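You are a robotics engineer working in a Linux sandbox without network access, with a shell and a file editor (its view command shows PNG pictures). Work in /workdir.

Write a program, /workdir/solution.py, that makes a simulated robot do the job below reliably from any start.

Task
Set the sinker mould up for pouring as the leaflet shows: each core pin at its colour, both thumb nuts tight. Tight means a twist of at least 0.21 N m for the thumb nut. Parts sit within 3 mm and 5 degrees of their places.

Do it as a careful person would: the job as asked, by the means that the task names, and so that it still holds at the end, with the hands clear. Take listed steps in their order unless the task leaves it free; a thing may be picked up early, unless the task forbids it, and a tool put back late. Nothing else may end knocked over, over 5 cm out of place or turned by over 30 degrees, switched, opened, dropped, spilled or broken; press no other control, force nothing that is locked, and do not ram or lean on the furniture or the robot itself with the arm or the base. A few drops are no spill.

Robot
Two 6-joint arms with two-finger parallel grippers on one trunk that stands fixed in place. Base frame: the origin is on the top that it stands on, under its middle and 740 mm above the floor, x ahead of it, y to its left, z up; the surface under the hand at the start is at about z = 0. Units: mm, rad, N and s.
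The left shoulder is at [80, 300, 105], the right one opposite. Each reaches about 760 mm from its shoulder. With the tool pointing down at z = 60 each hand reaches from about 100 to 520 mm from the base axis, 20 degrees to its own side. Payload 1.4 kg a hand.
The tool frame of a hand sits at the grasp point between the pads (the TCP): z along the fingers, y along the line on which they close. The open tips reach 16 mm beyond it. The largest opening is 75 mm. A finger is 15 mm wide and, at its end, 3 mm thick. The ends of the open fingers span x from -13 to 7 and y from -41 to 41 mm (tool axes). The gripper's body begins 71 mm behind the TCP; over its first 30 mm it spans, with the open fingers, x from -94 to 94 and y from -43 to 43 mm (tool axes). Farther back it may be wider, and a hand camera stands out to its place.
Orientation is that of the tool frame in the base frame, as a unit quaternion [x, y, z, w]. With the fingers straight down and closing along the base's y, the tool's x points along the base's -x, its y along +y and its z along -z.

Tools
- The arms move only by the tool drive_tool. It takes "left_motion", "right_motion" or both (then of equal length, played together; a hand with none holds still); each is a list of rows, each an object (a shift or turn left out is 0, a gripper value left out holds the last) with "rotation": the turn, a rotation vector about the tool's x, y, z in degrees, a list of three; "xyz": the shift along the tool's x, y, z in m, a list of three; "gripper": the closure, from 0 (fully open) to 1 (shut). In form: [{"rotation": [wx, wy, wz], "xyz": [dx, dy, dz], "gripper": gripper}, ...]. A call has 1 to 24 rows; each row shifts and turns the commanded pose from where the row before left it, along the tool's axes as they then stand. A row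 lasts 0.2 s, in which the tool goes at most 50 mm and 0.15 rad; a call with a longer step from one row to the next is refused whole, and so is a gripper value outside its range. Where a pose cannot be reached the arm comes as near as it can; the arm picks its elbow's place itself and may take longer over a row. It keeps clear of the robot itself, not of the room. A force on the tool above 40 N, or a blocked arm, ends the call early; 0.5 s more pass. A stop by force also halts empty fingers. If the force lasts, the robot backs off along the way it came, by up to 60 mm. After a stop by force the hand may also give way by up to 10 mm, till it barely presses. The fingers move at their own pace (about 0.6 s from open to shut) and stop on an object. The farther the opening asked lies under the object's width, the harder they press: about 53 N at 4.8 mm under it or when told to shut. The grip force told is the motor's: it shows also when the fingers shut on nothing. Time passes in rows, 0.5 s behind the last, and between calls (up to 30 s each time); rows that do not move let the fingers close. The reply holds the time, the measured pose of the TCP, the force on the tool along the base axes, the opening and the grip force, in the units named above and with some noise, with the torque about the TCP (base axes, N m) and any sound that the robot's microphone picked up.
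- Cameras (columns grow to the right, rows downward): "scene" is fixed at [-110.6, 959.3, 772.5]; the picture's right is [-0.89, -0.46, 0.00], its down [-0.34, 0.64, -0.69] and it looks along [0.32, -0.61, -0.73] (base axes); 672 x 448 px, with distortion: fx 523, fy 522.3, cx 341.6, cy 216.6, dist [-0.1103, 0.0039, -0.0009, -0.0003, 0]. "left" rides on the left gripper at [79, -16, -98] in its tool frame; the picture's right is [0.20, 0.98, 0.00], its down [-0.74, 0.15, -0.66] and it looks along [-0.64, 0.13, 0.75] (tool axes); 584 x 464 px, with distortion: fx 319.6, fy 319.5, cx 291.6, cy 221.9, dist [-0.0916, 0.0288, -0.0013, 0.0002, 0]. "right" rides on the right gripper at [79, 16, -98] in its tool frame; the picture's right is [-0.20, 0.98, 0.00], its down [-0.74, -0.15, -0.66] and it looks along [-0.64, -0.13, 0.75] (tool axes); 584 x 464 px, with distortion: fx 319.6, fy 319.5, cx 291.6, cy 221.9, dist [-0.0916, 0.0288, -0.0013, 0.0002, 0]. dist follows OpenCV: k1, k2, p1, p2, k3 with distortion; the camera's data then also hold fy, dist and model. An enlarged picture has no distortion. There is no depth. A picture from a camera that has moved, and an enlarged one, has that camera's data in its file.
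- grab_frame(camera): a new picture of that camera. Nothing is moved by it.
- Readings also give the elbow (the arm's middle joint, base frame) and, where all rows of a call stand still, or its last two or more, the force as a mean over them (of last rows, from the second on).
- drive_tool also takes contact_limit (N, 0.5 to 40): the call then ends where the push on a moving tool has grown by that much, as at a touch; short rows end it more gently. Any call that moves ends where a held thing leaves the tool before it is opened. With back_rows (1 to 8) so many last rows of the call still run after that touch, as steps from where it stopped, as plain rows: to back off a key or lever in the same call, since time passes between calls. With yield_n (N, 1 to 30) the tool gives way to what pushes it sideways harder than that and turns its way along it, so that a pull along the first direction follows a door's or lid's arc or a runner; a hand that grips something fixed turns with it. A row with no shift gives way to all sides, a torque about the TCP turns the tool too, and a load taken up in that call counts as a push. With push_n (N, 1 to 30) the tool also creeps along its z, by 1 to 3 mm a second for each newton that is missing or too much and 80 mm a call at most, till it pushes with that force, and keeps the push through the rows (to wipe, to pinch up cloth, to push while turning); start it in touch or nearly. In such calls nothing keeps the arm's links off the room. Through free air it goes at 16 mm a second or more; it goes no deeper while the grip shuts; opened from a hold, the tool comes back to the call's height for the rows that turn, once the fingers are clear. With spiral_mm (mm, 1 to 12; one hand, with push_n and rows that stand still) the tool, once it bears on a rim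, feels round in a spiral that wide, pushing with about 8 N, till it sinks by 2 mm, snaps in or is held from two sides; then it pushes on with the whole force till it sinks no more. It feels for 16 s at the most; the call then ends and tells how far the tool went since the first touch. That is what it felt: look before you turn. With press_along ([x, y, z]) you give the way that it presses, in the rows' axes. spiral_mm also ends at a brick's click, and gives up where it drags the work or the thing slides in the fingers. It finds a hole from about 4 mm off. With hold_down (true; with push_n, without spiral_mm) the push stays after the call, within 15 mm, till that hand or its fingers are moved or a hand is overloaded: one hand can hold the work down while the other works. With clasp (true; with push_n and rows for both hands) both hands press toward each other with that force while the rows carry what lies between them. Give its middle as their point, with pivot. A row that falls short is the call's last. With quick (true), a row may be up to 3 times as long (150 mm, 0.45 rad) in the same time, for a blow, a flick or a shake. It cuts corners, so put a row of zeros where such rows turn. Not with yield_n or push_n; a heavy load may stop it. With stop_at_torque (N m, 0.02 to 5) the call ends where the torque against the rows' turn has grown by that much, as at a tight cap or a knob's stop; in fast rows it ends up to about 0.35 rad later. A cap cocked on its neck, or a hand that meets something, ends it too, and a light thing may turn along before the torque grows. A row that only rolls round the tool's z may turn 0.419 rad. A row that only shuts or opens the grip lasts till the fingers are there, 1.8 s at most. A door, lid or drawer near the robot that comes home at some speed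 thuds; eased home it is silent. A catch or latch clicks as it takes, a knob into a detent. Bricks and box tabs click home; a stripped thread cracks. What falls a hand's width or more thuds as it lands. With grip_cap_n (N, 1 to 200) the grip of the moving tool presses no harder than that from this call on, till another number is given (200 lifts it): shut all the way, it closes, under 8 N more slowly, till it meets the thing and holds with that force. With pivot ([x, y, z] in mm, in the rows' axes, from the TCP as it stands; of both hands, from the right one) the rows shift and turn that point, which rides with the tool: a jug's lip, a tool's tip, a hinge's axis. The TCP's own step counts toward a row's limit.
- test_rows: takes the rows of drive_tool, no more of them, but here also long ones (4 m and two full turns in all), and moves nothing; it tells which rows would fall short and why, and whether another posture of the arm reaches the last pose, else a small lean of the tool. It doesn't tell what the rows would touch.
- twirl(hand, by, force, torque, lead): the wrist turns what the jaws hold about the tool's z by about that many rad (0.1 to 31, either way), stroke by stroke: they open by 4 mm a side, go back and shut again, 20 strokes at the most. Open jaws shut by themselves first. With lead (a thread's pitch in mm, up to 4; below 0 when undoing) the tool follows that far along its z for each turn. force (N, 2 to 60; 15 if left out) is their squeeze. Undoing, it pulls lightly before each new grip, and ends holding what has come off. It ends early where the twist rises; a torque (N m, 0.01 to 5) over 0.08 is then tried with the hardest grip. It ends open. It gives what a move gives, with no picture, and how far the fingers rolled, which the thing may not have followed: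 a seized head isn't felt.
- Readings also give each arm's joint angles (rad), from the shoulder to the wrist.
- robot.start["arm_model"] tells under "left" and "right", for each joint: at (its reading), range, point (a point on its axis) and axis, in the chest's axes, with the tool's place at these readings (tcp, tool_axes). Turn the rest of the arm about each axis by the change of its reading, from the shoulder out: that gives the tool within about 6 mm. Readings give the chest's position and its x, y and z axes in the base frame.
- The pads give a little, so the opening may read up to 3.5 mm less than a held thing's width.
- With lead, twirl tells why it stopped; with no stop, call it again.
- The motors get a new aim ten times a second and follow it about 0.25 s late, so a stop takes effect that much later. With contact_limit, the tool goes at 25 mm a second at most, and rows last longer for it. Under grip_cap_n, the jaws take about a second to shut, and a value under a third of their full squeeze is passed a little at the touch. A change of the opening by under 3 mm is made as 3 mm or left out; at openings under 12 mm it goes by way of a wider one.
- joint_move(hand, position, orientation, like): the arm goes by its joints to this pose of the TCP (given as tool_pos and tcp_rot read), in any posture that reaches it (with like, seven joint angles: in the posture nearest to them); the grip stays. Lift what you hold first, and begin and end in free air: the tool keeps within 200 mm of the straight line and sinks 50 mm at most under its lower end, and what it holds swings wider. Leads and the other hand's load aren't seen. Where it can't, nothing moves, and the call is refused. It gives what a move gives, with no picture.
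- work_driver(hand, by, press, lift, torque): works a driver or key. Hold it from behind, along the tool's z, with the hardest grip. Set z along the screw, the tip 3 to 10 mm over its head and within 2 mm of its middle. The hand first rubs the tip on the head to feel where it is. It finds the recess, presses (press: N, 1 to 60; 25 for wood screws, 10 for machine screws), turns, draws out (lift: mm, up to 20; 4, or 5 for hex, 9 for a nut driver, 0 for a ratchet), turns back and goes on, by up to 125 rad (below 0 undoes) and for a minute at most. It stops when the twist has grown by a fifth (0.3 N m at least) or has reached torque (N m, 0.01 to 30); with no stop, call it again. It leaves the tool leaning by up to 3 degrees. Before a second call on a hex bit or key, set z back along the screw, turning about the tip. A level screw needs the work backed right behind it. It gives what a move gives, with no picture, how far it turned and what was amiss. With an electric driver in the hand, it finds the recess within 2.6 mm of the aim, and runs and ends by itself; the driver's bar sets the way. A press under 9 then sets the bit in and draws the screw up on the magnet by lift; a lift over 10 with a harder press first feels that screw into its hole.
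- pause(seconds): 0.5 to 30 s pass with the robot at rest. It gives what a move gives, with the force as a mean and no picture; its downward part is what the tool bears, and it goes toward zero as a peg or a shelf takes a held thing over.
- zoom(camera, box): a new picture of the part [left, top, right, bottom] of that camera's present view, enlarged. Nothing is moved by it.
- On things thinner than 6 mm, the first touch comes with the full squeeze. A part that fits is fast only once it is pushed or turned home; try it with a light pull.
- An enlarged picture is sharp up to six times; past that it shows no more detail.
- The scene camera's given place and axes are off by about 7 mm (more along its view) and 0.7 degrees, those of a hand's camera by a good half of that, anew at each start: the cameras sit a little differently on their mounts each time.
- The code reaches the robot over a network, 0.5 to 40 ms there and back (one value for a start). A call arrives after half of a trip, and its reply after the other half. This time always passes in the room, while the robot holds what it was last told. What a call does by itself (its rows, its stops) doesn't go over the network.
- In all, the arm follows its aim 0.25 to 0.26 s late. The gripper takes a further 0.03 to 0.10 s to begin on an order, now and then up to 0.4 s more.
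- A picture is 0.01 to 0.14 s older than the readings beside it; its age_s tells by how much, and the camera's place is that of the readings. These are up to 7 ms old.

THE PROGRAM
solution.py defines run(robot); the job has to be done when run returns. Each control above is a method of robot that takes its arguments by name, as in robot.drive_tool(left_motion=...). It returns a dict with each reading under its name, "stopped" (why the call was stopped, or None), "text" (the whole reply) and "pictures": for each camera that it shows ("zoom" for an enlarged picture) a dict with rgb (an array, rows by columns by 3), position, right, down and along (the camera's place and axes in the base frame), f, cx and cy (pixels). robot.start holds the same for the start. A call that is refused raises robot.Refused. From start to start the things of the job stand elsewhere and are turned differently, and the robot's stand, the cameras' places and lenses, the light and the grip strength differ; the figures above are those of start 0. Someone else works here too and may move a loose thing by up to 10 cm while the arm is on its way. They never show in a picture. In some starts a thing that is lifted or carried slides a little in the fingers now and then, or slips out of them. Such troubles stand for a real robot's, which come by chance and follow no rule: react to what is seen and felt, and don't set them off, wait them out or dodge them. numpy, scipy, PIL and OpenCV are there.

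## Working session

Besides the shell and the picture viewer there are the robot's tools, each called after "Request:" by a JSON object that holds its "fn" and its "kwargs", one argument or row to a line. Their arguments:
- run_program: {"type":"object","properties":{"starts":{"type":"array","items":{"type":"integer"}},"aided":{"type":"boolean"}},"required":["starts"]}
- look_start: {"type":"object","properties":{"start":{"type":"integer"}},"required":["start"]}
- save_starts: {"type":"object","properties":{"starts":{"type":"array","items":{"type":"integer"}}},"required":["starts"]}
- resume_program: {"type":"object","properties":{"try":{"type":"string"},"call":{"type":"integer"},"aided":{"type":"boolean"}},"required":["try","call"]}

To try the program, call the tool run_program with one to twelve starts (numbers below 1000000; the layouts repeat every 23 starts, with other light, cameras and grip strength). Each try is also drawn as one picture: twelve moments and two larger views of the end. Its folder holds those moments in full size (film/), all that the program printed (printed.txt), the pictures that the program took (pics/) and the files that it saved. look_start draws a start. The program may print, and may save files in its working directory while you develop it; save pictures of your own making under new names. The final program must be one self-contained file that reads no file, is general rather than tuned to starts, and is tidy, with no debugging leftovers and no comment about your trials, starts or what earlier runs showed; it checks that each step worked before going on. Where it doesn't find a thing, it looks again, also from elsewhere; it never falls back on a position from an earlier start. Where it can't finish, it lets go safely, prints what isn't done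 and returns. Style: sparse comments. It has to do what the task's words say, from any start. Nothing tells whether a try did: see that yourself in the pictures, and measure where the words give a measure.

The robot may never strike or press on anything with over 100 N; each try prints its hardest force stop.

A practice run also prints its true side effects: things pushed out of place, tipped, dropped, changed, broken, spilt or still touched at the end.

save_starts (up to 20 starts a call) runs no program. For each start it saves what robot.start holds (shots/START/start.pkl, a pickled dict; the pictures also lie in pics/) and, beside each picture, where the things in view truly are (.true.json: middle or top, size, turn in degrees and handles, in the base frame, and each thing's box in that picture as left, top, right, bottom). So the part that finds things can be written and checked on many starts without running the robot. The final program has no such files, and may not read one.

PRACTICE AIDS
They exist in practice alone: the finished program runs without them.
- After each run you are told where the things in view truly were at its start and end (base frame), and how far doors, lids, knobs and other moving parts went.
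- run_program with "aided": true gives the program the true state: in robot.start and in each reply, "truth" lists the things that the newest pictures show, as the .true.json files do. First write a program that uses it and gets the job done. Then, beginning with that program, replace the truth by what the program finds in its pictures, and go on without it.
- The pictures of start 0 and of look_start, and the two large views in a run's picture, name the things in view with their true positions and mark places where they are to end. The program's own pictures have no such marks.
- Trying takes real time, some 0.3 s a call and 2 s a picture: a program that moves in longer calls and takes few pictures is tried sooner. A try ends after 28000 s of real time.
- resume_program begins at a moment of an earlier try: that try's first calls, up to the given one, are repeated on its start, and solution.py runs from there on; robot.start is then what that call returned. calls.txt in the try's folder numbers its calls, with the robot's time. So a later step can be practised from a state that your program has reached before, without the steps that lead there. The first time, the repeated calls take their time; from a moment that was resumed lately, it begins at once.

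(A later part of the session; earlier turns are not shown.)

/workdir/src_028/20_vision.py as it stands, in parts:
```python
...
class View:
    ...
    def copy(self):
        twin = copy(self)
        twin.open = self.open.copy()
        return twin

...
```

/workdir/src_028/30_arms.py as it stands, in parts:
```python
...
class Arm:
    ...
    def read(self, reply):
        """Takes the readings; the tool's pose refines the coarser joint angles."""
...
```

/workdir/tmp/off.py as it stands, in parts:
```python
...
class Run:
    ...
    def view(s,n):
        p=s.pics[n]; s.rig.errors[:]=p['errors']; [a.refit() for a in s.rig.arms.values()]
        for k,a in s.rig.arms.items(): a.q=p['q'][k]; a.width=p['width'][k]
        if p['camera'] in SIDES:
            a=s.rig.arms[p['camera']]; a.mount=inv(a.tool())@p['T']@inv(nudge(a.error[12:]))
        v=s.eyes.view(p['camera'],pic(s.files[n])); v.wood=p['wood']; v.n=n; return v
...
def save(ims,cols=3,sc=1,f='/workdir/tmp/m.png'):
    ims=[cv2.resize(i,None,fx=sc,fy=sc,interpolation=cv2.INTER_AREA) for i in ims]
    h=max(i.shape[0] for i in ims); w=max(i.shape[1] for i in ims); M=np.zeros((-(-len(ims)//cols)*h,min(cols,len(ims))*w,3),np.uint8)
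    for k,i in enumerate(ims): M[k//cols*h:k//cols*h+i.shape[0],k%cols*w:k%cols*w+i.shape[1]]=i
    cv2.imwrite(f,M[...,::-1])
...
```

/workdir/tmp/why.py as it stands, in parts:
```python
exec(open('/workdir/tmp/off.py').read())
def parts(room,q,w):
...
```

```bash
cd /workdir && sed -n '272,334p;400,446p' runs/028_start86/log.txt | cut -c1-230; ls runs/028_start86 runs/028_start86/film; ls runs/028_start86/pics | wc -l
```

```text
[486 644s] ===== ['nut', 'nut']
[486 644s] plan nut[163.3 148.7   7.5] z[-0.01  0.    1.  ] s0.79 [-72.   -6.   59.5] left 0.04 slack 0 grasp [ 2.5  0.  18.   0. ] z [ 0.01 -0.   -1.  ] q [ 1.01 -0.11  2.34  0.88  1.58 -0.03] stop None
[488 648s] go left [162. 148.  65.] [ 1.01 -0.17  2.21  1.07  1.58 -0.02] err [-1.4 -0.8  0.5]
[489 648s] examine left nut[163.3 148.7   7.5] z[-0.01  0.    1.  ] s0.79 -> nut[163.  144.7   7.5] z[0.   0.01 1.  ] s0.73
[491 653s]   glide z 36.51 miss [-1.01 -0.78  0.54] ()  F [1.0, -0.4, -1.0]
[493 656s]   glide z 36.51 miss [-0.28 -0.13  0.6 ] ()  F [-0.2, -0.6, -0.5]
[494 656s] examine left nut[163.  144.7   7.5] z[0.   0.01 1.  ] s0.79 -> nut[163.  144.8   7.5] z[0.   0.01 1.  ] s0.70
[496 660s]   glide z 19.52 miss [-0.52 -0.22 -0.05] (0.1,)  F [-0.3, 0.6, 0.0]
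[499 664s] load 0.63 w 29.40 [-0.24  0.27 12.06] [0.008, 0.002, -1.0]
[501 666s] STOPPED drive_tool stopped in row 9 (left hand): the held thing left the tool; the commanded pose is now the measured one
[501 666s] TROUBLE in install stopped in row 9 (left hand): the held thing left the tool; the commanded pose is now the measured one
[501 666s] MISHAP free_hands
[506 672s] LOSE nut[163.9 143.1  98.8] z[-0.01  0.02  1.  ] s0.79
[510 679s] go left [386.  85. 147.] [0.23 0.54 1.31 1.49 0.93 1.38] err [ 0.2 -0.3  0.2]
[513 679s] examine left spacer[137.9 114.3   5.1] z[ 0. -0.  1.] s0.53 -> spacer[136.1 115.1   5. ] z[-0.01  0.    1.  ] s0.47
[514 679s] examine left nut[154.7 112.2   7.4] z[-0.01 -0.    1.  ] s0.48 -> nut[155.4 111.1   7.5] z[-0. -0.  1.] s0.35
[515 679s] examine left nut[159.4 112.    7.3] z[-0.   -0.01  1.  ] s0.47 -> nut[155.4 111.2   7.5] z[0.02 0.   1.  ] s0.35
[519 679s] examine scene nut[143.5 112.3   7.5] z[-0.  0.  1.] s0.77 -> nut[139.7 107.3  17. ] z[-0. -0.  1.] s0.53
[520 679s] examine scene dowel[248.  274.9  56. ] z[ 0. -0.  1.] s0.47 -> dowel[248.9 269.4  56. ] z[ 0.   -0.01  1.  ] s0.30
[521 679s] examine scene dowel[212.6 234.3   5.1] z[-0.01  1.    0.01] s0.45 -> dowel[209.2 228.8  13. ] z[0. 1. 0.] s0.41
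[522 679s] examine scene dowel[212.6 234.3   5.1] z[-0.01  1.    0.01] s0.45 -> dowel[209.3 228.8  13. ] z[ 0.  1. -0.] s0.38
[524 679s] examine scene nut[143.5 112.3   7.6] z[-0.   -0.01  1.  ] s0.72 -> nut[143.5 112.3   7.5] z[ 0.   -0.01  1.  ] s0.53
[526 679s] examine scene nut[143.6 112.4   7.5] z[-0.  0.  1.] s0.75 -> nut[143.5 112.2   7.5] z[ 0.   -0.01  1.  ] s0.50
[527 679s] examine scene dowel[248.  274.7  56. ] z[ 0. -0.  1.] s0.51 -> dowel[247.2 273.   56. ] z[-0. -0.  1.] s0.34
[528 679s] examine scene dowel[212.7 234.4   5. ] z[-0.01  1.   -0.  ] s0.45 -> dowel[209.2 228.7  13.1] z[0. 1. 0.] s0.40
[530 679s] examine scene nut[143.4 112.5   7.5] z[-0. -0.  1.] s0.71 -> nut[143.5 112.3   7.5] z[ 0.   -0.01  1.  ] s0.53
[532 699s] go left [316. 230. 149.] [-0.15  0.02  1.83  1.48  1.18  1.72] err [-0.6  0.   0.2]
[535 699s] examine left spacer[243.9 176.2  47. ] z[0. 0. 1.] s0.66 -> spacer[243.4 175.9  46.6] z[-0.  0.  1.] s0.55
[536 699s] examine left nut[144.2 113.4   7.5] z[-0. -0.  1.] s0.66 -> nut[143.8 113.2   7.5] z[0. 0. 1.] s0.58
[538 699s] examine left nut[144.1 113.3   7.5] z[-0.01 -0.    1.  ] s0.73 -> nut[143.8 113.2   7.5] z[0.01 0.   1.  ] s0.59
[539 699s] examine left spacer[243.9 176.1  47.1] z[0. 0. 1.] s0.64 -> spacer[242.9 175.8  45.7] z[-0.  0.  1.] s0.57
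[540 699s] examine left dowel[249.3 194.9  47.2] z[ 0.  1. -0.] s0.46 -> dowel[249.1 194.8  47. ] z[-0.01  1.   -0.  ] s0.46
[542 699s] examine left spacer[244.  176.1  47.1] z[0. 0. 1.] s0.64 -> spacer[241.  175.3  42.6] z[ 0.01 -0.    1.  ] s0.55
[543 699s] examine left dowel[249.3 194.9  47.2] z[ 0.01  1.   -0.  ] s0.50 -> dowel[249.1 194.8  47. ] z[0. 1. 0.] s0.50
[545 699s] examine left spacer[243.9 176.   47.1] z[ 0. -0.  1.] s0.60 -> spacer[242.2 175.5  44.4] z[ 0. -0.  1.] s0.58
[546 699s] examine left dowel[249.3 194.8  47.2] z[ 0.    1.   -0.01] s0.56 -> dowel[249.2 194.7  47. ] z[-0.  1. -0.] s0.47
[547 699s] examine left dowel[225.9 194.8   5. ] z[ 0.01  1.   -0.  ] s0.49 -> dowel[227.3 194.7   6.8] z[0. 1. 0.] s0.48
[551 699s] examine left dowel[378.1 418.5   5.2] z[ 1.   -0.01  0.  ] s0.47 -> dowel[378.8 418.9   5. ] z[ 1. -0. -0.] s0.43
[552 699s] ===== ['nut', 'nut']
[552 699s] plan nut[194.2  86.6   7.5] z[-0. -0.  1.] s0.78 [-72.   -6.   59.5] left 0.44 slack 0 grasp [ 2.5  0.  18.   0. ] z [ 0.  0. -1.] q [0.89 0.09 2.15 0.88 1.58 0.9 ] stop None
[554 720s] go left [194.  87.  62.] [0.89 0.04 2.02 1.06 1.58 0.9 ] err [-0.4  0.4 -2.2]
[555 720s] examine left nut[194.2  86.6   7.5] z[-0. -0.  1.] s0.78 -> nut[195.1  83.    7.5] z[-0. -0.  1.] s0.74
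[558 724s]   glide z 36.51 miss [-0.39  0.41 -0.08] ()  F [-0.1, 0.9, 0.0]
[559 724s] examine left nut[195.1  83.    7.5] z[-0. -0.  1.] s0.78 -> nut[195.3  83.    7.5] z[-0. -0.  1.] s0.71
[561 729s]   glide z 19.52 miss [ 0.55  0.17 -0.31] (0.1,)  F [-0.5, 0.3, 0.1]
[564 732s] load 0.65 w 29.10 [ 0.52  0.22 10.92] [-0.002, 0.002, -1.0]
[568 738s] go left [275. 330. 115.] [-0.17 -0.05  1.91  1.27  1.58  0.1 ] err [-0.7  0.7 -1.5]
[571 740s] load 0.70 w 28.80 [ 0.6   0.3  11.54] [0.078, -0.001, -0.997]
[572 740s] see_mould left 0.57 [-0.01  0.34 -0.52  0.02 -0.19 -0.21]
[574 744s]   glide z 90.45 miss [ 1.61  0.59 -1.12] ()  F [3.6, -0.2, 0.4]
[576 748s]   glide z 90.45 miss [-0.96 -0.08 -0.36] ()  F [1.0, -0.4, -0.7]
[578 752s]   glide z 90.45 miss [0.25 0.14 0.12] ()  F [2.4, 0.2, 0.3]
[579 752s] see_mould left 0.54 [-0.88  0.72 -0.37  0.07 -0.1  -0.15]
[581 755s]   glide z 90.67 miss [-0.34  0.22 -0.33] ()  F [1.4, 0.3, -0.4]
[582 755s] see_mould left 0.55 [-0.82  0.49 -0.24  0.06 -0.12 -0.18]
[584 759s]   glide z 90.79 miss [ 0.05 -0.6  -0.01] ()  F [0.5, -0.8, -0.3]
[586 762s]   glide z 90.79 miss [-0.08  0.11  0.13] ()  F [-0.1, -0.4, -0.9]
[588 766s]   glide z 82.29 miss [0.14 0.43 0.09] (0.08,)  F [-0.1, -0.7, -0.2]
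[597 779s] turner left
[598 779s] see_mould left 0.82 [ 0.94  0.95  0.13  0.01 -0.57  0.06]
[599 779s] placed nut 0.75 [ 0.33  0.78  7.55  0.   -0.09 -0.  ]
[602 782s] go left [275. 330. 105.] [ 0.05 -0.28  2.13  1.27  1.58 -1.81] err [-0.8  0.1 -1.4]
[603 782s] see_mould left 0.75 [ 0.79  1.15 -0.39 -0.04 -0.47  0.22]
[771 1062s] ===== ['nut']
[771 1062s] LOOK_FOR nut
[775 1070s] go left [204. 468. 226.] [-1.69 -0.4   2.16  1.48  0.64  1.57] err [-0.1 -0.5 -1.1]
[778 1070s] examine left dowel[482.1 111.4   5. ] z[ 0.01  1.   -0.  ] s0.54 -> dowel[481.2 113.8   5. ] z[0.01 1.   0.  ] s0.43
[779 1070s] examine left dowel[481.7  71.3   5. ] z[ 0.01  1.   -0.01] s0.49 -> dowel[480.9  71.7   5. ] z[ 0.01  1.   -0.  ] s0.42
[780 1070s] examine left dowel[482.2 124.8   5. ] z[-0.  1.  0.] s0.48 -> dowel[481.3 121.9   5. ] z[ 0.02  1.   -0.01] s0.41
[781 1070s] examine left dowel[482.1 105.2   4.9] z[-0.  1. -0.] s0.48 -> dowel[481.1  99.3   5. ] z[0.01 1.   0.  ] s0.42
[782 1070s] examine left dowel[482.2 124.9   4.9] z[0.01 1.   0.  ] s0.47 -> dowel[481.3 123.3   5.1] z[-0.01  1.    0.01] s0.44
[783 1070s] examine left dowel[269.2 309.7  56. ] z[0.01 0.   1.  ] s0.46 -> dowel[269.  309.4  56. ] z[ 0.01 -0.01  1.  ] s0.27
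[786 1070s] examine left dowel[496.8 446.6   5. ] z[ 0.03  1.   -0.01] s0.58 -> dowel[497.1 446.    5.1] z[ 0.04  1.   -0.02] s0.43
[787 1070s] examine left dowel[488.6 456.4   5. ] z[ 0.02  1.   -0.  ] s0.53 -> dowel[484.1 456.5   5.1] z[ 0.02  1.   -0.01] s0.40
[789 1070s] examine left dowel[269.2 309.5  56. ] z[ 0.01 -0.    1.  ] s0.49 -> dowel[269.2 309.6  56. ] z[0.01 0.   1.  ] s0.26
[799 1070s] examine scene spacer[271.8 217.   46.9] z[0.01 0.01 1.  ] s0.47 -> spacer[283.7 231.2  31. ] z[0. 0. 1.] s0.35
[800 1070s] examine scene dowel[248.1 243.5  56. ] z[-0.  0.  1.] s0.46 -> dowel[247.4 243.8  56. ] z[0.01 0.   1.  ] s0.32
[802 1070s] examine scene spacer[272.1 216.9  47. ] z[0.01 0.   1.  ] s0.54 -> spacer[272.  216.8  47. ] z[0.01 0.01 1.  ] s0.31
[803 1070s] examine scene dowel[485.5 123.9   5. ] z[ 0.  1. -0.] s0.47 -> dowel[485.3 129.1   5. ] z[-0.01  1.   -0.  ] s0.37
[805 1070s] examine scene nut[143.5 112.4   7.5] z[-0. -0.  1.] s0.72 -> nut[143.5 112.2   7.5] z[-0.   -0.01  1.  ] s0.50
[807 1070s] examine scene dowel[486.  337.3   5. ] z[ 0.03  1.   -0.01] s0.46 -> dowel[485.8 331.2   5. ] z[-0.01  1.   -0.  ] s0.43
[810 1070s] examine scene spacer[ 362.1 -127.7    5. ] z[0.   0.01 1.  ] s0.46 -> spacer[ 366.2 -130.3    5. ] z[-0.  0.  1.] s0.00
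[812 1070s] examine scene spacer[496.4 -13.2   5.1] z[-0.   -0.01  1.  ] s0.48 -> spacer[497.1  -7.1   5. ] z[ 0. -0.  1.] s0.42
[815 1070s] examine scene dowel[-48.8 608.3   5. ] z[ 1.   -0.06  0.01] s0.46 -> dowel[-48.8 607.8   5. ] z[ 0.99 -0.11  0.01] s0.38
[817 1114s] go left [150. 485. 262.] [-1.81 -0.45  1.82  1.48  0.96  1.11] err [ 0.1 -0.5  0.7]
[822 1114s] examine left dowel[217.2 356.4   4.9] z[1.   0.01 0.01] s0.49 -> dowel[217.5 354.5   5.1] z[1.   0.01 0.01] s0.37
[823 1114s] examine left dowel[208.3 346.8   5.1] z[ 0.  1. -0.] s0.45 -> dowel[208.8 347.9   5.1] z[ 0.  1. -0.] s0.36
[830 1127s] go left [259. 205. 151.] [-0.36  0.09  2.25  1.48  0.59  0.81] err [ 0.1  0.5 -0.9]
[833 1127s] examine left nut[144.6 114.2   7.4] z[0.   0.01 1.  ] s0.77 -> nut[144.4 114.3   7.5] z[-0.   -0.01  1.  ] s0.68
[833 1127s] plan nut[144.4 114.3   7.5] z[-0.   -0.01  1.  ] s0.68 [72.  -6.  59.5] left 0.22 slack 0 grasp [ 2.5  0.  18.   0. ] z [ 0.    0.01 -1.  ] q [ 1.15 -0.02  2.26  0.88  1.58  0.11] stop None
[838 1137s] go left [144. 114.  65.] [ 1.15 -0.08  2.13  1.07  1.58  0.11] err [ 0.  -0.2  0. ]
[839 1137s] examine left nut[144.4 114.3   7.5] z[-0.   -0.01  1.  ] s0.68 -> nut[144.  111.3   7.5] z[ 0. -0.  1.] s0.59
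[841 1141s]   glide z 36.49 miss [-0.31 -0.82 -0.21] ()  F [-0.7, -0.7, -0.2]
[842 1141s] examine left nut[144.  111.3   7.5] z[ 0. -0.  1.] s0.68 -> nut[144.3 111.6   7.5] z[-0.    0.01  1.  ] s0.71
[844 1146s]   glide z 19.50 miss [ 0.28  0.8  -0.05] (0.1,)  F [0.1, 0.6, 0.6]
[847 1149s] load 0.59 w 29.20 [ 0.35  0.04 12.21] [0.011, 0.005, -1.0]
[851 1155s] go left [275. 186. 116.] [ 0.5   0.05  1.8   1.28  1.58 -0.01] err [-0.1  0.7 -2.2]
[854 1156s] load 0.58 w 28.80 [ 0.12 -0.08 11.59] [-0.0, 0.003, -1.0]
[855 1156s] see_mould left 0.56 [ 0.23 -0.03 -0.58  0.03 -0.27  0.15]
[857 1160s]   glide z 90.44 miss [-0.05 -0.05 -0.93] ()  F [0.1, -0.5, 0.2]
[858 1160s] see_mould left 0.53 [ 0.03 -0.18 -0.21  0.03 -0.23 -0.01]
[860 1164s]   glide z 82.32 miss [-0.14  0.03 -0.53] (0.08,)  F [0.0, -0.4, -0.8]
[869 1176s] turner left
[870 1176s] see_mould left 0.51 [ 0.72 -0.48 -0.62 -0.15 -0.35  0.02]
[871 1176s] placed nut 0.63 [-0.38  0.69 -0.07  0.06 -0.15 -0.  ]
[873 1178s] go left [275. 187. 106.] [ 0.67 -0.18  2.05  1.25  1.57 -1.8 ] err [-0.9  1.3 -0.5]
[874 1178s] see_mould left 0.51 [ 0.66 -0.64 -0.76 -0.08 -0.4   0.02]
[875 1178s] placed nut 0.61 [-0.6   0.82  0.45 -0.27 -0.14  0.  ]
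[877 1182s]   glide z 71.50 miss [-0.52  1.51  0.85] ()  F [-0.9, 1.2, 0.2]
[881 1191s]   glide z 71.50 miss [-0.13  0.83  0.9 ] ()  F [-0.2, -0.3, 0.3]
runs/028_start86:
calls.txt
film
film.png
log.pkl
log.txt
map.png
pics
printed.txt
solution.py

runs/028_start86/film:
00_0s.png
01_92s.png
02_313s.png
03_668s.png
04_1000s.png
05_1488s.png
06_2258s.png
07_2782s.png
08_3420s.png
09_4202s.png
10_5439s.png
11_6374s.png
1050
```

```bash
cd /workdir && cat src/70_work.py src/60_plan.py
```

```text
# ---------------------------------------------------------------- handling parts

def toe(arm):
    """The point of the load that meets the mould, in the tool frame."""
    return apply(arm.hold, (0, 0, 30 if arm.load.name in COLOURS else -arm.load.kind.rest))


def holding(arm):
    return arm.load is not None and -4 < arm.width - arm.grasp.width < 2


def pinched(thing, hold, grasp):
    """A part's pose in the tool frame once the pads have centred and squared it."""
    R, middle = hold[:3, :3], apply(hold, (0, 0, grasp.along))
    if thing.name == 'top':
        R = rot(np.cross(R[:, 1], (0, np.sign(R[1, 1]), 0))) @ R
    else:
        R = rot(np.cross(R[:, 2], unit(R[:, 2] * (1, 0, 1)))) @ R
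    return pose(R, middle * (1, 0, 1)) @ shift(0, 0, -grasp.along)


class Carrier(Scout):
    """Finds, picks up, carries and puts down parts."""

    @contextmanager
    def attempt(self, tool):
        """A pose of the tool at which there is trouble is shunned from then on."""
        try:
            yield
        except Trouble:
            self.world.shunned.append(tool)
            raise

    def work_area(self):
        return np.exp(-norm((SPOTS - apply(self.mould.T, (-50, -20, 0))) / (330, 380, 1)) ** 4)

    def lose(self, thing):
        """Forgets where a part was, and looks for it round there."""
        self.world.forget(thing)
        self.spilt |= thing.span[:, 2].max() > 30 and norm(thing.at - self.mould.at) < 200
        self.search(np.exp(-(norm(SPOTS - thing.at * (1, 1, 0)) / 140) ** 4), [thing.name], 3)

    def look_for(self, name):
        self.search(self.work_area(), [name], 7)
        if not self.world.loose(name):
            for arm in self.arms:
                with suppress(Trouble):
                    self.calibrate(arm)
            self.search(self.work_area() ** 0.25, [name], 9)
        if not self.world.loose(name):
            raise Trouble(f'no {name} is to be seen')

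    def choose(self, slots):
        """The easiest part to take to one of these places: the part, the place and the plan."""
        pairs = [(thing, slot) for slot in slots for thing in self.world.likely(slot.name)]
        pairs = [pair for pair in pairs if pair[0].sure] or pairs
        for slack in SLACKS:
            planners = [Planner(self, thing, self.mould.T @ slot.T, slack) for thing, slot in pairs]
            plans = [planner.direct(planner.thing.T) for planner in planners]
            for i, planner in enumerate(planners):
                least = min(plan.cost for plan in plans)
                if least > 9 and (plan := planner.by_stop(least)).room:
                    plans[i] = plan
            plan, pair = min(zip(plans, pairs), key=lambda option: option[0].cost)
            if plan.room:
                return *pair, plan
        self.lose(pairs[0][0])
        raise Trouble(f'there is no way to take the {pairs[0][0].name}')

    def approach(self, slots):
        """Brings an open hand over a part for one of these places, and sees that it is there."""
        for _ in range(8):
            for name in {slot.name for slot in slots}:
                if not any(thing.sure for thing in self.world.loose(name)):
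                    self.look_for(name)
            thing, slot, plan = self.choose(slots)
            arm = plan.room.arm
            if arm not in self.ready:
                self.calibrate(arm)
                continue
            self.rest(self.other(arm))
            with self.attempt(plan.pick):
                self.go(arm, above(arm, plan.pick, 45), plan.grasp.opening, plan.room.slack)
                if self.still_there(thing, plan, 20):
                    arm.settle(arm.tool(above(arm, plan.pick, 17)), plan.grasp.pinch, 1.2)
                    if not self.eyes.finder(arm.name).steep(thing.at, 0.5) or self.still_there(thing, plan, 6):
                        return thing, slot, plan
        raise Trouble(f'the {slots[0].name} is not where it was seen')

    def still_there(self, thing, plan, reach):
        """Looks at the part under the hand and fits the plan to it; tells whether that still holds."""
        arm = plan.room.arm
        seen = self.examine(arm.name, thing, reach)
        if not (seen.plain or thing.sure and seen.score > 0.36 and norm(seen.at - thing.at) < 4):
            self.world.shunned.append(plan.pick)
            self.rise(arm, 30)
            self.lose(thing)
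            return False
        planned, hold = plan.pick, plan.grasp.hold
        allowed = crowding(plan.room, planned, plan.grasp) + 2
        if reach > 10 and any(norm(board.at - thing.at) < 170 for board in self.world.named(*BOARDS)):
            self.refit_boards(self.eyes.wide(arm.name))
            plan.room = self.room(arm, [thing], plan.room.slack)
        thing.T = min(alike(thing.name, seen.T), key=lambda T: rows_between(planned, T @ inv(hold)))
        thing.score, plan.pick = max(thing.score, seen.score), thing.T @ inv(hold)
        off = between(planned, plan.pick)
        return (norm(off[:3]) < reach and norm(off[3:]) < 0.3 and strain(arm, plan.pick) < np.inf
                and crowding(plan.room, plan.pick, plan.grasp) < allowed)

    def rise(self, arm, lift):
        tool = arm.tool(np.clip(arm.q, JOINT_LOW + 0.036, JOINT_HIGH - 0.036))
        arm.follow([above(arm, tool, z) for z in np.linspace(0, lift, 6)[1:]], 0.22)

    def pick(self, thing, plan):
        arm = plan.room.arm
        with self.attempt(plan.pick):
            if arm.glide(plan.pick, plan.grasp.pinch, 0.1)[2] > 3:
                raise Trouble(f'the fingers do not get down to the {thing.name}')
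            arm.grip(0, grip_cap_n=7)
            arm.grip(0, grip_cap_n=200)
            arm.load, arm.grasp, arm.origin = thing, plan.grasp, thing.T
            arm.hold = pinched(thing, inv(arm.tool()) @ thing.T, plan.grasp)
            self.see_load(arm, lifted=False)
        self.rise(arm, 45)

    def see_load(self, arm, lifted=True):
        """Measures how the part sits in the fingers; once lifted, it may have slid."""
        thing, tool = arm.load, arm.tool()
        if not holding(arm):
            raise Trouble(f'the {thing.name} is not in the fingers')
        thing.T = tool @ arm.hold
        view = self.view_of(arm.name, thing, 10)
        pinch = tool @ shift(*arm.grasp.pinch)
        ways = freedoms(pinch, thing.at)

        def look(play, reach, swing=0.):
            # The pads square a pin better than its shaft can be told from a groove.
            play = np.multiply(play, (1, 0.2, 1, 0.02, 1, 0.02) if thing.name in COLOURS else 1)
            T = pinch @ pose(ry(swing)) @ inv(pinch) @ thing.T
            return locate(view, thing.name, T, (ways * play) @ (ways * play).T, reach, shape=thing.kind.shape)
        seen = look((3, 1, 0.5, 0.008, 0.01, 0.012), 4)
        if lifted:
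            swings = np.arange(-0.3, 0.31, 0.075) if thing.name in COLOURS and seen.score < 0.65 else [0.]
            slid = max((look((1.5, 0.3, 4, 0.008, 0.1, 0.012), 8, swing) for swing in swings), key=lambda t: t.score)
            handicap = -0.03 if thing.name in ROUND else 0.08
            if norm(seen.at - thing.at) > 0.7 or slid.score > seen.score + handicap:
                seen = slid
        if seen.score > 0.35:
            thing.T, arm.hold = seen.T, inv(tool) @ seen.T
        return seen

    def hover(self, arm, goal, lift):
        """Carries the load to over its goal; gives the goal turned as the hand holds it."""
        thing = arm.load
        for slack in np.repeat(SLACKS, 2):
            _, tool = best_tool(self.room(arm, slack=slack), thing.name, shift(0, 0, 2) @ goal,
                                replace(arm.grasp, play=8), hold=arm.hold)
            if tool is not None:
                with suppress(Trouble), self.attempt(tool):
                    self.go(arm, above(arm, tool, lift + 15), slack=slack)
                    arm.follow([above(arm, tool, lift - 2)], 0.25)
                    return shift(0, 0, -2) @ tool @ arm.hold
                if arm.drift == np.inf or not holding(arm):
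                    break
        raise Trouble(f'there is no way to set the {thing.name} down')

    def let_go(self, arm, play):
        thing, arm.load = arm.load, None
        thing.T = arm.tool() @ arm.hold
        arm.relax()
        arm.grip(max(13, arm.grasp.width + play))
        self.rise(arm, 45)

    def lay_down(self, arm, place):
        thing = arm.load
        place = self.hover(arm, place, 15)
        self.see_load(arm)
        tool = place @ inv(arm.hold)
        with self.attempt(tool):
            arm.settle(shift(0, 0, 5) @ tool, arm.hold[:3, 3], 1.5)
            arm.glide(tool, arm.hold[:3, 3], 0.05, 0.015, 1.5)
        self.let_go(arm, 15)
        thing.T = place

    def fetch(self, slots):
        """Picks up a part in a grasp that can take it to one of these places."""
        for _ in range(5):
            thing, slot, plan = self.approach(slots)
            self.pick(thing, plan)
            if plan.grasp.aside:
                self.put_aside(plan.room.arm)
            elif plan.stop is None:
                return plan.room.arm, slot
            else:
                self.lay_down(plan.room.arm, plan.stop)
        raise Trouble(f'the {thing.name} cannot be brought round')

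    def put_aside(self, arm):
        """Puts the load down where it is easy to take again. A dowel held aslant is stood on its end."""
        def options():
            for place in free_places(room, thing, thing.upright or standing, tcp):
                again = best_tool(room, thing.name, place, thing.kind.grasp, 6)[0]
                tips = product((0.1, 0.16), SPINS[::2]) if standing else [(0, 0)]
                for tip, spin in tips if again < 6 else ():
                    T = shift(0, 0, 3 * tip) @ place @ pose(rz(spin) @ ry(tip))
                    cost, tool = best_tool(room, thing.name, T, replace(arm.grasp, play=18), 16, arm.hold)
                    if tool is not None:
                        yield cost + again + 25 * tip + norm(T[:3, 3] - tcp) / 100, T

        self.rise(arm, max(10, 90 - arm.tool()[2, 3]))
        thing, tcp = arm.load, arm.tool()[:3, 3]
        standing = thing.name == 'dowel' and arm.grasp.aside
        room = self.room(arm, slack=1)
        _, place = min(islice(options(), 100), key=lambda option: option[0], default=(0, arm.origin))
        if place is arm.origin:
            self.world.shunned.append(place @ inv(arm.hold))
        self.lay_down(arm, place)

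    def lower(self, arm):
        """Sets the load down on whatever is under it."""
        thing = arm.load
        thing.T = arm.tool() @ arm.hold
        drop = thing.span[:, 2].min() - max(self.world.levels(thing.at, thing))
        arm.follow(arm.line_to(shift(0, 0, -drop) @ arm.tool()), 0.1)
        self.let_go(arm, 15)

    def free_hands(self):
        """After a mishap: puts down what is held, and lifts the hands off the work."""
        for put_down, arm in product([self.put_aside] * 3 + [self.lower] * 2, self.arms):
            with suppress(Trouble):
                if arm.drift == np.inf:
                    arm.regain()
                if holding(arm):
                    put_down(arm)
                elif arm.load or arm.tool()[2, 3] < 100:
                    thing, arm.load = arm.load, None
                    arm.grip(min(OPEN, arm.width + 8))
                    self.rise(arm, max(10, 110 - arm.tool()[2, 3]))
                    if thing:
                        thing.T = arm.tool() @ arm.hold
                        self.lose(thing)


# ---------------------------------------------------------------- choosing a grasp

SPINS = np.arange(24) * np.pi / 12


@dataclass
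class Plan:
    cost: float = np.inf
    room: Room = None
    grasp: Grasp = None
    pick: np.ndarray = None  # the tool's pose at the thing
    stop: np.ndarray = None  # where the thing is put down on its way, if it has to be


def end_grasp(tilt):
    """A slanted grasp on a lying dowel's end, by the low corner of the fingertips."""
    down = ry(tilt - np.sign(tilt) * np.pi / 2)[:, 2]
    corner = (-4 if tilt > 0 else 7, 0, TIP)
    return replace(KINDS['dowel'].grasp, pinch=tuple(corner - 3.8 * down), tilt=tilt, aside=True,
                   toll=3 * (tilt < -0.8))


def grasps(name, cramped):
    """The ways in which a kind of part can be held."""
    plain = KINDS[name].grasp
    ways = [replace(plain, tilt=plain.tilt + tilt) for tilt in np.radians([0, -10, 10, -20, 20, -30, 30])]
    if name == 'top':
        ways += [replace(way, turn=np.pi) for way in ways]
    elif name == 'dowel':
        ways += [replace(plain, tilt=tilt, along=0, pinch=(0, 0, TIP - 3)) for tilt in np.radians([70, 90, 110])]
        ways += [replace(plain, tilt=tilt) for tilt in np.radians([-40, 40, 48]) if cramped]
        ways += map(end_grasp, np.radians([55, 58, -45, -50]))
    elif name in COLOURS:
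        ways += [replace(way, tilt=-way.tilt) for way in ways]
        if cramped:
            ways += ([replace(way, along=along, toll=1) for way in ways for along in (-10, 10)]
                     + [replace(way, along=along, width=3, pinch=(0, 0, TIP - 3), aside=True)
                        for way in ways for along in (30, 50, 68)])
    return ways + [replace(way, play=max(8, 13 - way.width), toll=way.toll + 2) for way in ways if cramped]


def alike(name, T):
    """The poses in which a thing looks as it does in T."""
    if name == 'top':
        return [T]
    ends = [T, T @ pose(rx(np.pi))] if name == 'dowel' and abs(T[2, 2]) < 0.5 else [T]
    return [end @ pose(rz(spin)) for end in ends for spin in SPINS]


def above(arm, T, lift):
    """Joint angles for the pose T lifted: leaning where the wrist must, and backing off the arm's foot."""
    out = (T[:3, 3] - arm.base[:3, 3]) * (1, 1, 0)
    way = T[:3, 2] / T[2, 2] if norm(out) < 115 and out @ T[:3, 2] < 0 else UP
    for share in (1, 0.5, 0):
        q = arm.joints(shift(*lift * share * way) @ T)
        if q is not None:
            return raised(arm, q, T[2, 3] + lift)
    raise Trouble('out of reach')


def strain(arm, tool):
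    lean = angle(tool[:3, 2], -UP)
    q = arm.joints(tool) if lean < 1.1 and abs(tool[2, 1]) < 0.55 else None
    if q is None:
        return np.inf
    tight = np.maximum(0, 0.2 - np.minimum(q - JOINT_LOW, JOINT_HIGH - q)) @ (9, 9, 9, 3, 9, 9)
    wrist = apply(inv(arm.foot) @ tool, np.negative(HAND))
    return (5 * lean ** 2 + 2 * lean + tight + 4 * max(0, 1.1 - q[2]) + max(0, 150 - norm(wrist[:2])) / 40
            + 0.1 * abs(q[5]) + 0.1 * abs(q[5] - arm.q[5]))


def crowding(room, tool, grasp):
    cost, wide = 0., grasp.opening
    for lift, width, least, liked in ((0, wide, 0.2, 2), (0, grasp.width, -0.5, 1), (1, wide + 7, -9, 3),
                                      (10, wide, 2, 12), (45, wide, 4, 20)):
        gap = room.at(above(room.arm, tool, lift), width)
        if gap < least:
            return np.inf
        cost += 2 * min(1, max(0, 1 - gap / liked))
    return cost


def best_tool(room, name, T, grasp, limit=np.inf, hold=None):
    """The cost and the pose of the best way to have the tool at a thing in T."""
    def repeats(tool):
        return sum(norm(between(tool, bad) * np.repeat([1, 60], 3)) < 25 for bad in room.world.shunned)

    tools = alike(name, T) @ inv(grasp.hold if hold is None else hold)
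    rated = [(strain(room.arm, tool), tool) for tool in tools if tool[2, 2] < -0.4]
    best = None
    for cost, tool in sorted(rated, key=lambda r: r[0]):
        if cost >= limit:
            break
        cost += crowding(room, tool, grasp) + 3 * repeats(tool)
        if cost < limit:
            limit, best = cost, tool
    return (np.inf, None) if best is None else (limit, best)


class Planner:
    """Chooses arm and grasp for taking a thing to its goal, by way of the table where it must."""

    def __init__(self, scout, thing, goal, slack):
        self.thing = thing
        self.halfway = (thing.at + goal[:3, 3]) / 2
        rooms = [scout.room(arm, [thing], slack) for arm in scout.arms]
        self.holds = [(room, grasp, grasp.toll + 2 * (room.arm not in scout.ready))
                      for room, grasp in product(rooms, grasps(thing.name, slack > 0))]
        ways = [(room, grasp, toll, self.at_goal(room, goal, grasp)) for room, grasp, toll in self.holds]
        self.ways = sorted((way for way in ways if way[3] < np.inf), key=lambda way: way[2] + way[3])
        if all(grasp.aside for _, grasp, _, _ in self.ways):
            self.ways = []

    def at_goal(self, room, goal, grasp):
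        name, hold = self.thing.name, grasp.hold
        if grasp.aside:
            return 12.
        if name == 'nut' and grasp.tilt:
            return np.inf
        entry = shift(0, 0, self.thing.kind.catches[0] + 8) @ goal
        return (best_tool(room, name, goal, replace(grasp, play=8))[0]
                + min(strain(room.arm, T @ inv(hold)) for T in alike(name, entry)) / 2)

    def take(self, room, T, grasp, limit=np.inf):
        if grasp.aside and abs(T[2, 2]) > 0.8:
            return np.inf, None
        return best_tool(room, self.thing.name, T, grasp, limit)

    def direct(self, T, limit=np.inf):
        best = Plan(limit)
        for room, grasp, toll, onward in self.ways:
            if toll + onward < best.cost:
                cost, tool = self.take(room, T, grasp, best.cost - toll - onward)
                if tool is not None:
                    best = Plan(cost + toll + onward, room, grasp, tool)
        return best

    def by_stop(self, limit):
        best, picks = Plan(limit), []
        for room, grasp, toll in self.holds:
            if self.ways and not grasp.aside:
                cost, tool = self.take(room, self.thing.T, grasp, limit - toll - 6)
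                picks += [Plan(cost + toll + 6, room, grasp, tool)] * (tool is not None)
        picks = sorted(picks, key=lambda plan: plan.cost)[:6]
        tried = 0
        for stop in free_places(picks[0].room, self.thing, self.thing.upright, self.halfway) if picks else ():
            onward = self.direct(stop, best.cost - picks[0].cost)
            for plan in picks if onward.room else ():
                cost = plan.cost + onward.cost + norm(stop[:3, 3] - self.halfway) / 150
                cost += self.take(plan.room, stop, plan.grasp, best.cost - cost)[0]
                if cost < best.cost:
                    best = replace(plan, cost=cost, stop=stop)
            tried += best.cost < np.inf
            if tried > 150:
                break
        return best


def free_places(room, thing, upright, near):
    """Poses on bare table where a thing can be put down, the nearest first."""
    world, kind = room.world, thing.kind
    roomy = ((ndimage.distance_transform_edt(world.bare & (world.height == 0), CELL) > 25)
             & (ndimage.distance_transform_edt(world.height < 100, CELL) > 60))
    for foot in world.named('foot'):
        roomy &= norm(GRID - foot.at) > 160
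    spots = GRID[::3, ::3][roomy[::3, ::3]]
    balls = balls_of(kind)
    for spot in spots[np.argsort(norm(spots - near))][:200]:
        if upright:
            places = [pose(rz(a), spot + UP * kind.rest) for a in SPINS[::2 if thing.name == 'top' else 24]]
        else:
            places = [lying(rz(a)[:, 0], spot + UP * kind.grasp.width / 2) for a in SPINS[::2]]
        yield from (T for T in places if min(room.around(carry(T, balls))) > 15)
```

```bash
cd /workdir && ls runs/028_start86/pics | sed -n '1,5p' && ls runs/028_start86/pics | grep -E "^0?(839|842|847|854|871|875|494|559|599)_" ; cat tmp/mont.py; cat tmp/off.py
```

```text
000_left.json
000_left.png
000_right.json
000_right.png
000_scene.json
559_zoom.json
559_zoom.png
599_zoom.json
599_zoom.png
839_zoom.json
839_zoom.png
842_zoom.json
842_zoom.png
847_zoom.json
847_zoom.png
854_zoom.json
854_zoom.png
875_zoom.json
875_zoom.png
import sys,cv2,numpy as np
out=sys.argv[1]; cols=int(sys.argv[2]); sc=float(sys.argv[3]); fs=sys.argv[4:]
ims=[cv2.imread(f) for f in fs]
ims=[cv2.resize(i,None,fx=sc,fy=sc,interpolation=cv2.INTER_AREA if sc<1 else cv2.INTER_CUBIC) for i in ims]
h=max(i.shape[0] for i in ims); w=max(i.shape[1] for i in ims)
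rows=(len(ims)+cols-1)//cols
M=np.zeros((rows*h,cols*w,3),np.uint8)
for k,i in enumerate(ims):
    r,c=divmod(k,cols); M[r*h:r*h+i.shape[0],c*w:c*w+i.shape[1]]=i
    p=fs[k].split('/')
    cv2.putText(M,(p[1][-14:]+' ' if len(p)>2 else '')+p[-1][:-4],(c*w+3,r*h+14),0,0.45,(0,255,255),1,cv2.LINE_AA)
cv2.imwrite(out,M)
import glob,json,pickle,sys,time
for f in sorted(glob.glob('/workdir/src/*.py')): exec(compile(open(f).read(),f,'exec'))
np.set_printoptions(precision=2,suppress=True,linewidth=190)
def pic(f):
    p=json.load(open(f[:-4]+'.json')); p['rgb']=cv2.imread(f)[...,::-1].copy(); return p
class Run:
    def __init__(s,d):
        s.d=d; s.L=pickle.load(open(d+'/log.pkl','rb')); s.pics={p['n']:p for p in s.L['pics']}
        fs=sorted(f for f in glob.glob(d+'/pics/*.png') if '/000_' not in f); fs.sort(key=lambda f:int(f.split('/')[-1].split('_')[0]))
        s.files=dict(zip(sorted(s.pics),fs))
        first=next(c[3] for c in s.L['calls'] if 'left_tool_pos' in c[3])
        class R: start=dict(first,pictures={c:pic(f'{d}/pics/000_{c}.png') for c in('scene','left','right')}); Refused=KeyError
        if 'start' in s.L: R.start.update(s.L['start'])
        s.robot=R(); s.rig=Rig(s.robot); s.eyes=Eyes(s.robot,s.rig); s.rig.errors[:]=s.L['errors']; [a.refit() for a in s.rig.arms.values()]; s.rig.first=s.L['first']; s.rig.cov=s.L['cov']
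        s.things=[Thing(n,T,sc,None,p) for n,T,sc,p in s.L['things']]
    def view(s,n):
        p=s.pics[n]; s.rig.errors[:]=p['errors']; [a.refit() for a in s.rig.arms.values()]
        for k,a in s.rig.arms.items(): a.q=p['q'][k]; a.width=p['width'][k]
        if p['camera'] in SIDES:
            a=s.rig.arms[p['camera']]; a.mount=inv(a.tool())@p['T']@inv(nudge(a.error[12:]))
        v=s.eyes.view(p['camera'],pic(s.files[n])); v.wood=p['wood']; v.n=n; return v
    def seeing(s,P,least=0):
        out=[]
        for n,p in s.pics.items():
            j=json.load(open(s.files[n][:-4]+'.json')); c=apply(inv(p['T']),P); uv=c[:2]/c[2]*j['f']+[j['cx'],j['cy']]
            if c[2]>0 and 60<uv[0]<520 and 60<uv[1]<400 and j['f']/c[2]>least: out.append((n,round(j['f']/c[2],1)))
        return out
def draw(v,shape,T,col=(0,255,0),im=None):
    im=v.rgb.copy() if im is None else im
    _,uv,_=v.trace(shape,T)
    for p,sh in zip(uv,v.shows(uv)):
        if abs(p).max()<5000: cv2.circle(im,tuple((p*8).round().astype(int)),8,col if sh else (255,0,255),-1,cv2.LINE_AA,3)
    return im
def save(ims,cols=3,sc=1,f='/workdir/tmp/m.png'):
    ims=[cv2.resize(i,None,fx=sc,fy=sc,interpolation=cv2.INTER_AREA) for i in ims]
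    h=max(i.shape[0] for i in ims); w=max(i.shape[1] for i in ims); M=np.zeros((-(-len(ims)//cols)*h,min(cols,len(ims))*w,3),np.uint8)
    for k,i in enumerate(ims): M[k//cols*h:k//cols*h+i.shape[0],k%cols*w:k%cols*w+i.shape[1]]=i
    cv2.imwrite(f,M[...,::-1])
def joint_log(r,name='left'):
    a=r.rig.arms[name]; T=None; out=[]
    for n,c,k,rep in r.L['calls']:
        if c=='joint_move' and k['hand']==name: T=pose(Rotation.from_quat(k['orientation']).as_matrix(),k['position']); Ts=[T]
        elif c=='drive_tool' and name+'_motion' in k and T is not None:
            Ts=[]
            for w in k[name+'_motion']: T=T@pose(rot(np.radians(w['rotation'])),np.array(w['xyz'])*1000); Ts.append(T)
        else: continue
        a.read(rep); out.append((n,np.array([solve_joints(a.side,inv(a.foot)@t) for t in Ts]),a.q.copy(),rep))
    return out
import re
def examined(d, names, least=0.0, cam=None):
    r=Run(d); out=[]
    for l in open(d+'/log.txt'):
        m=re.match(r'\[(\d+) .*examine (\w+) (\w+)\[(.*?)\] z\[(.*?)\] s(\S+) -> \w+\[(.*?)\] z\[(.*?)\] s(\S+)',l)
        if m and m[3] in names and float(m[9])>=least and (cam is None or m[2] in cam):
            f=lambda s:np.array(s.split(),float)
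            mk=lambda p,z: pose(rot(np.cross(UP,unit(z))),p) if z[2]>.8 else lying(z,p)
            out.append((r,int(m[1]),m[3],mk(f(m[4]),f(m[5])),mk(f(m[7]),f(m[8])),float(m[9])))
    return out
def job_of(d):
    r=Run(d); j=Job(r.robot); L=r.L
    j.rig.errors[:]=L['errors']; [a.refit() for a in j.arms]; j.rig.first=L['first']; j.rig.cov=L['cov']; j.rig.sightings=L['sightings']
    j.world.things=r.things; j.world.height=L['height']; j.world.bare=L['bare']; j.world.surveyed=True
    j.mould=j.world.named('mould')[0]; j.ready=[a for a in j.arms if j.rig.count(a.name)>=7]
    for a in j.arms:
        for c in L['calls'][::-1]:
            if a.name+'_joint angles' in c[3]: a.read(c[3]); break
    return j
```

```bash
cd /workdir; P=runs/028_start86/pics; ls $P | grep png | awk -F_ '$1>=550 && $1<=880' | sort -n | tr '\n' ' '; python tmp/mont.py tmp/m.png 4 0.6 $P/559_zoom.png $P/599_zoom.png $P/839_zoom.png $P/842_zoom.png $P/847_zoom.png $P/854_zoom.png $P/875_zoom.png runs/028_start86/film/11_6374s.png
```

```text
558_left.png 559_zoom.png 560_zoom.png 561_zoom.png 562_zoom.png 563_zoom.png 564_scene.png 565_zoom.png 566_zoom.png 567_zoom.png 568_zoom.png 569_zoom.png 570_zoom.png 571_zoom.png 572_zoom.png 573_zoom.png 574_zoom.png 575_zoom.png 576_zoom.png 577_zoom.png 580_left.png 581_zoom.png 582_zoom.png 583_zoom.png 584_zoom.png 585_zoom.png 586_zoom.png 587_zoom.png 588_zoom.png 589_zoom.png 590_zoom.png 591_zoom.png 592_zoom.png 593_zoom.png 594_zoom.png 595_zoom.png 596_zoom.png 597_zoom.png 598_zoom.png 599_zoom.png 602_zoom.png 603_left.png 607_zoom.png 612_zoom.png 619_zoom.png 620_left.png 627_left.png 630_left.png 647_left.png 648_zoom.png 652_left.png 653_zoom.png 668_left.png 669_zoom.png 681_left.png 682_zoom.png 695_left.png 696_zoom.png 710_left.png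 711_zoom.png 724_left.png 725_zoom.png 737_left.png 738_zoom.png 751_left.png 752_zoom.png 766_left.png 767_zoom.png 781_left.png 782_zoom.png 825_left.png 826_zoom.png 831_left.png 832_zoom.png 833_zoom.png 834_zoom.png 835_zoom.png 836_zoom.png 837_zoom.png 838_zoom.png 839_zoom.png 840_zoom.png 841_zoom.png 842_zoom.png 843_zoom.png 844_zoom.png 845_zoom.png 846_zoom.png 847_zoom.png 848_zoom.png 849_zoom.png 850_scene.png 851_zoom.png 852_zoom.png 853_zoom.png 854_zoom.png 855_zoom.png 856_zoom.png 857_zoom.png 858_zoom.png 859_zoom.png 860_zoom.png 861_zoom.png 862_zoom.png 863_zoom.png 864_zoom.png 865_zoom.png 866_zoom.png 867_zoom.png 868_zoom.png 869_zoom.png 870_zoom.png 873_left.png 874_zoom.png 875_zoom.png 876_zoom.png 877_zoom.png 878_zoom.png 879_zoom.png 880_zoom.png 
```

View /workdir/tmp/m.png

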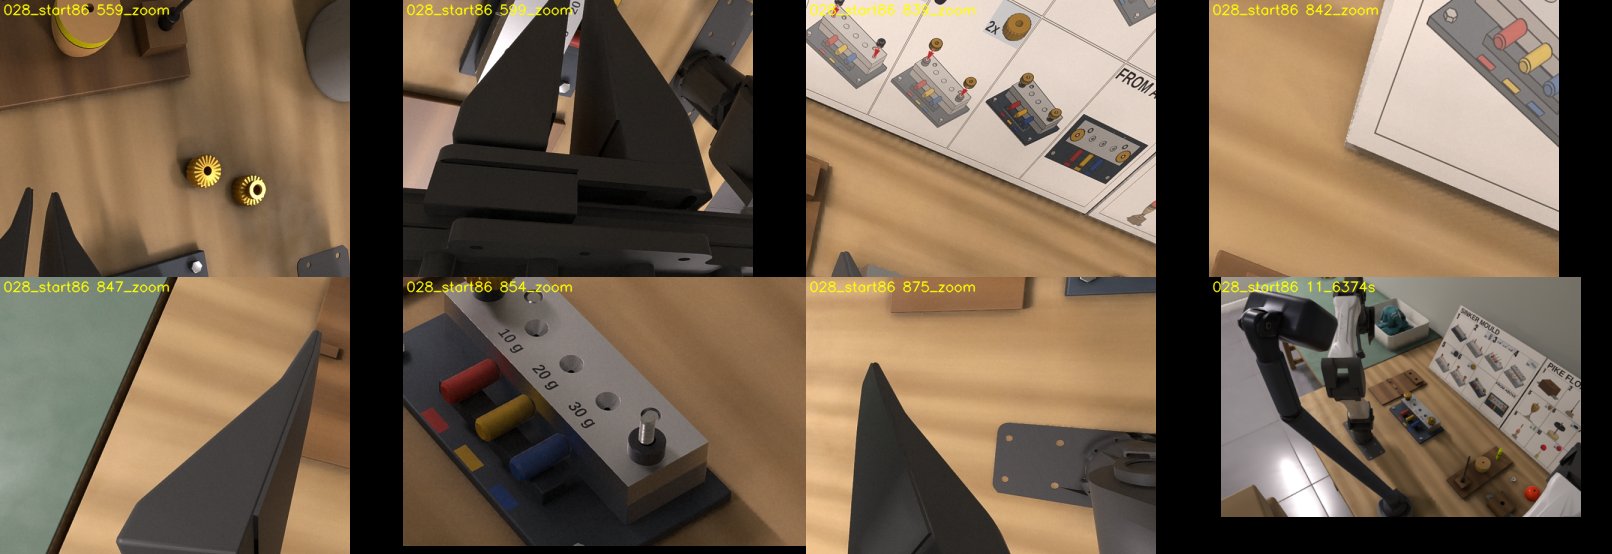

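```bash
cd /workdir && cat > tmp/t.py <<'E'
exec(open('/workdir/tmp/off.py').read())
r=Run('runs/028_start86')
ims=[]
for n in (555,559,564,599,833,839,842,847,854,871,875,771):
    if n in r.pics:
        im=r.view(n).rgb.copy(); cv2.putText(im,str(n),(3,20),0,0.7,(255,255,0),2); ims.append(im)
save(ims,4,0.7)
E
python tmp/t.py
```

```text
(no output)
```

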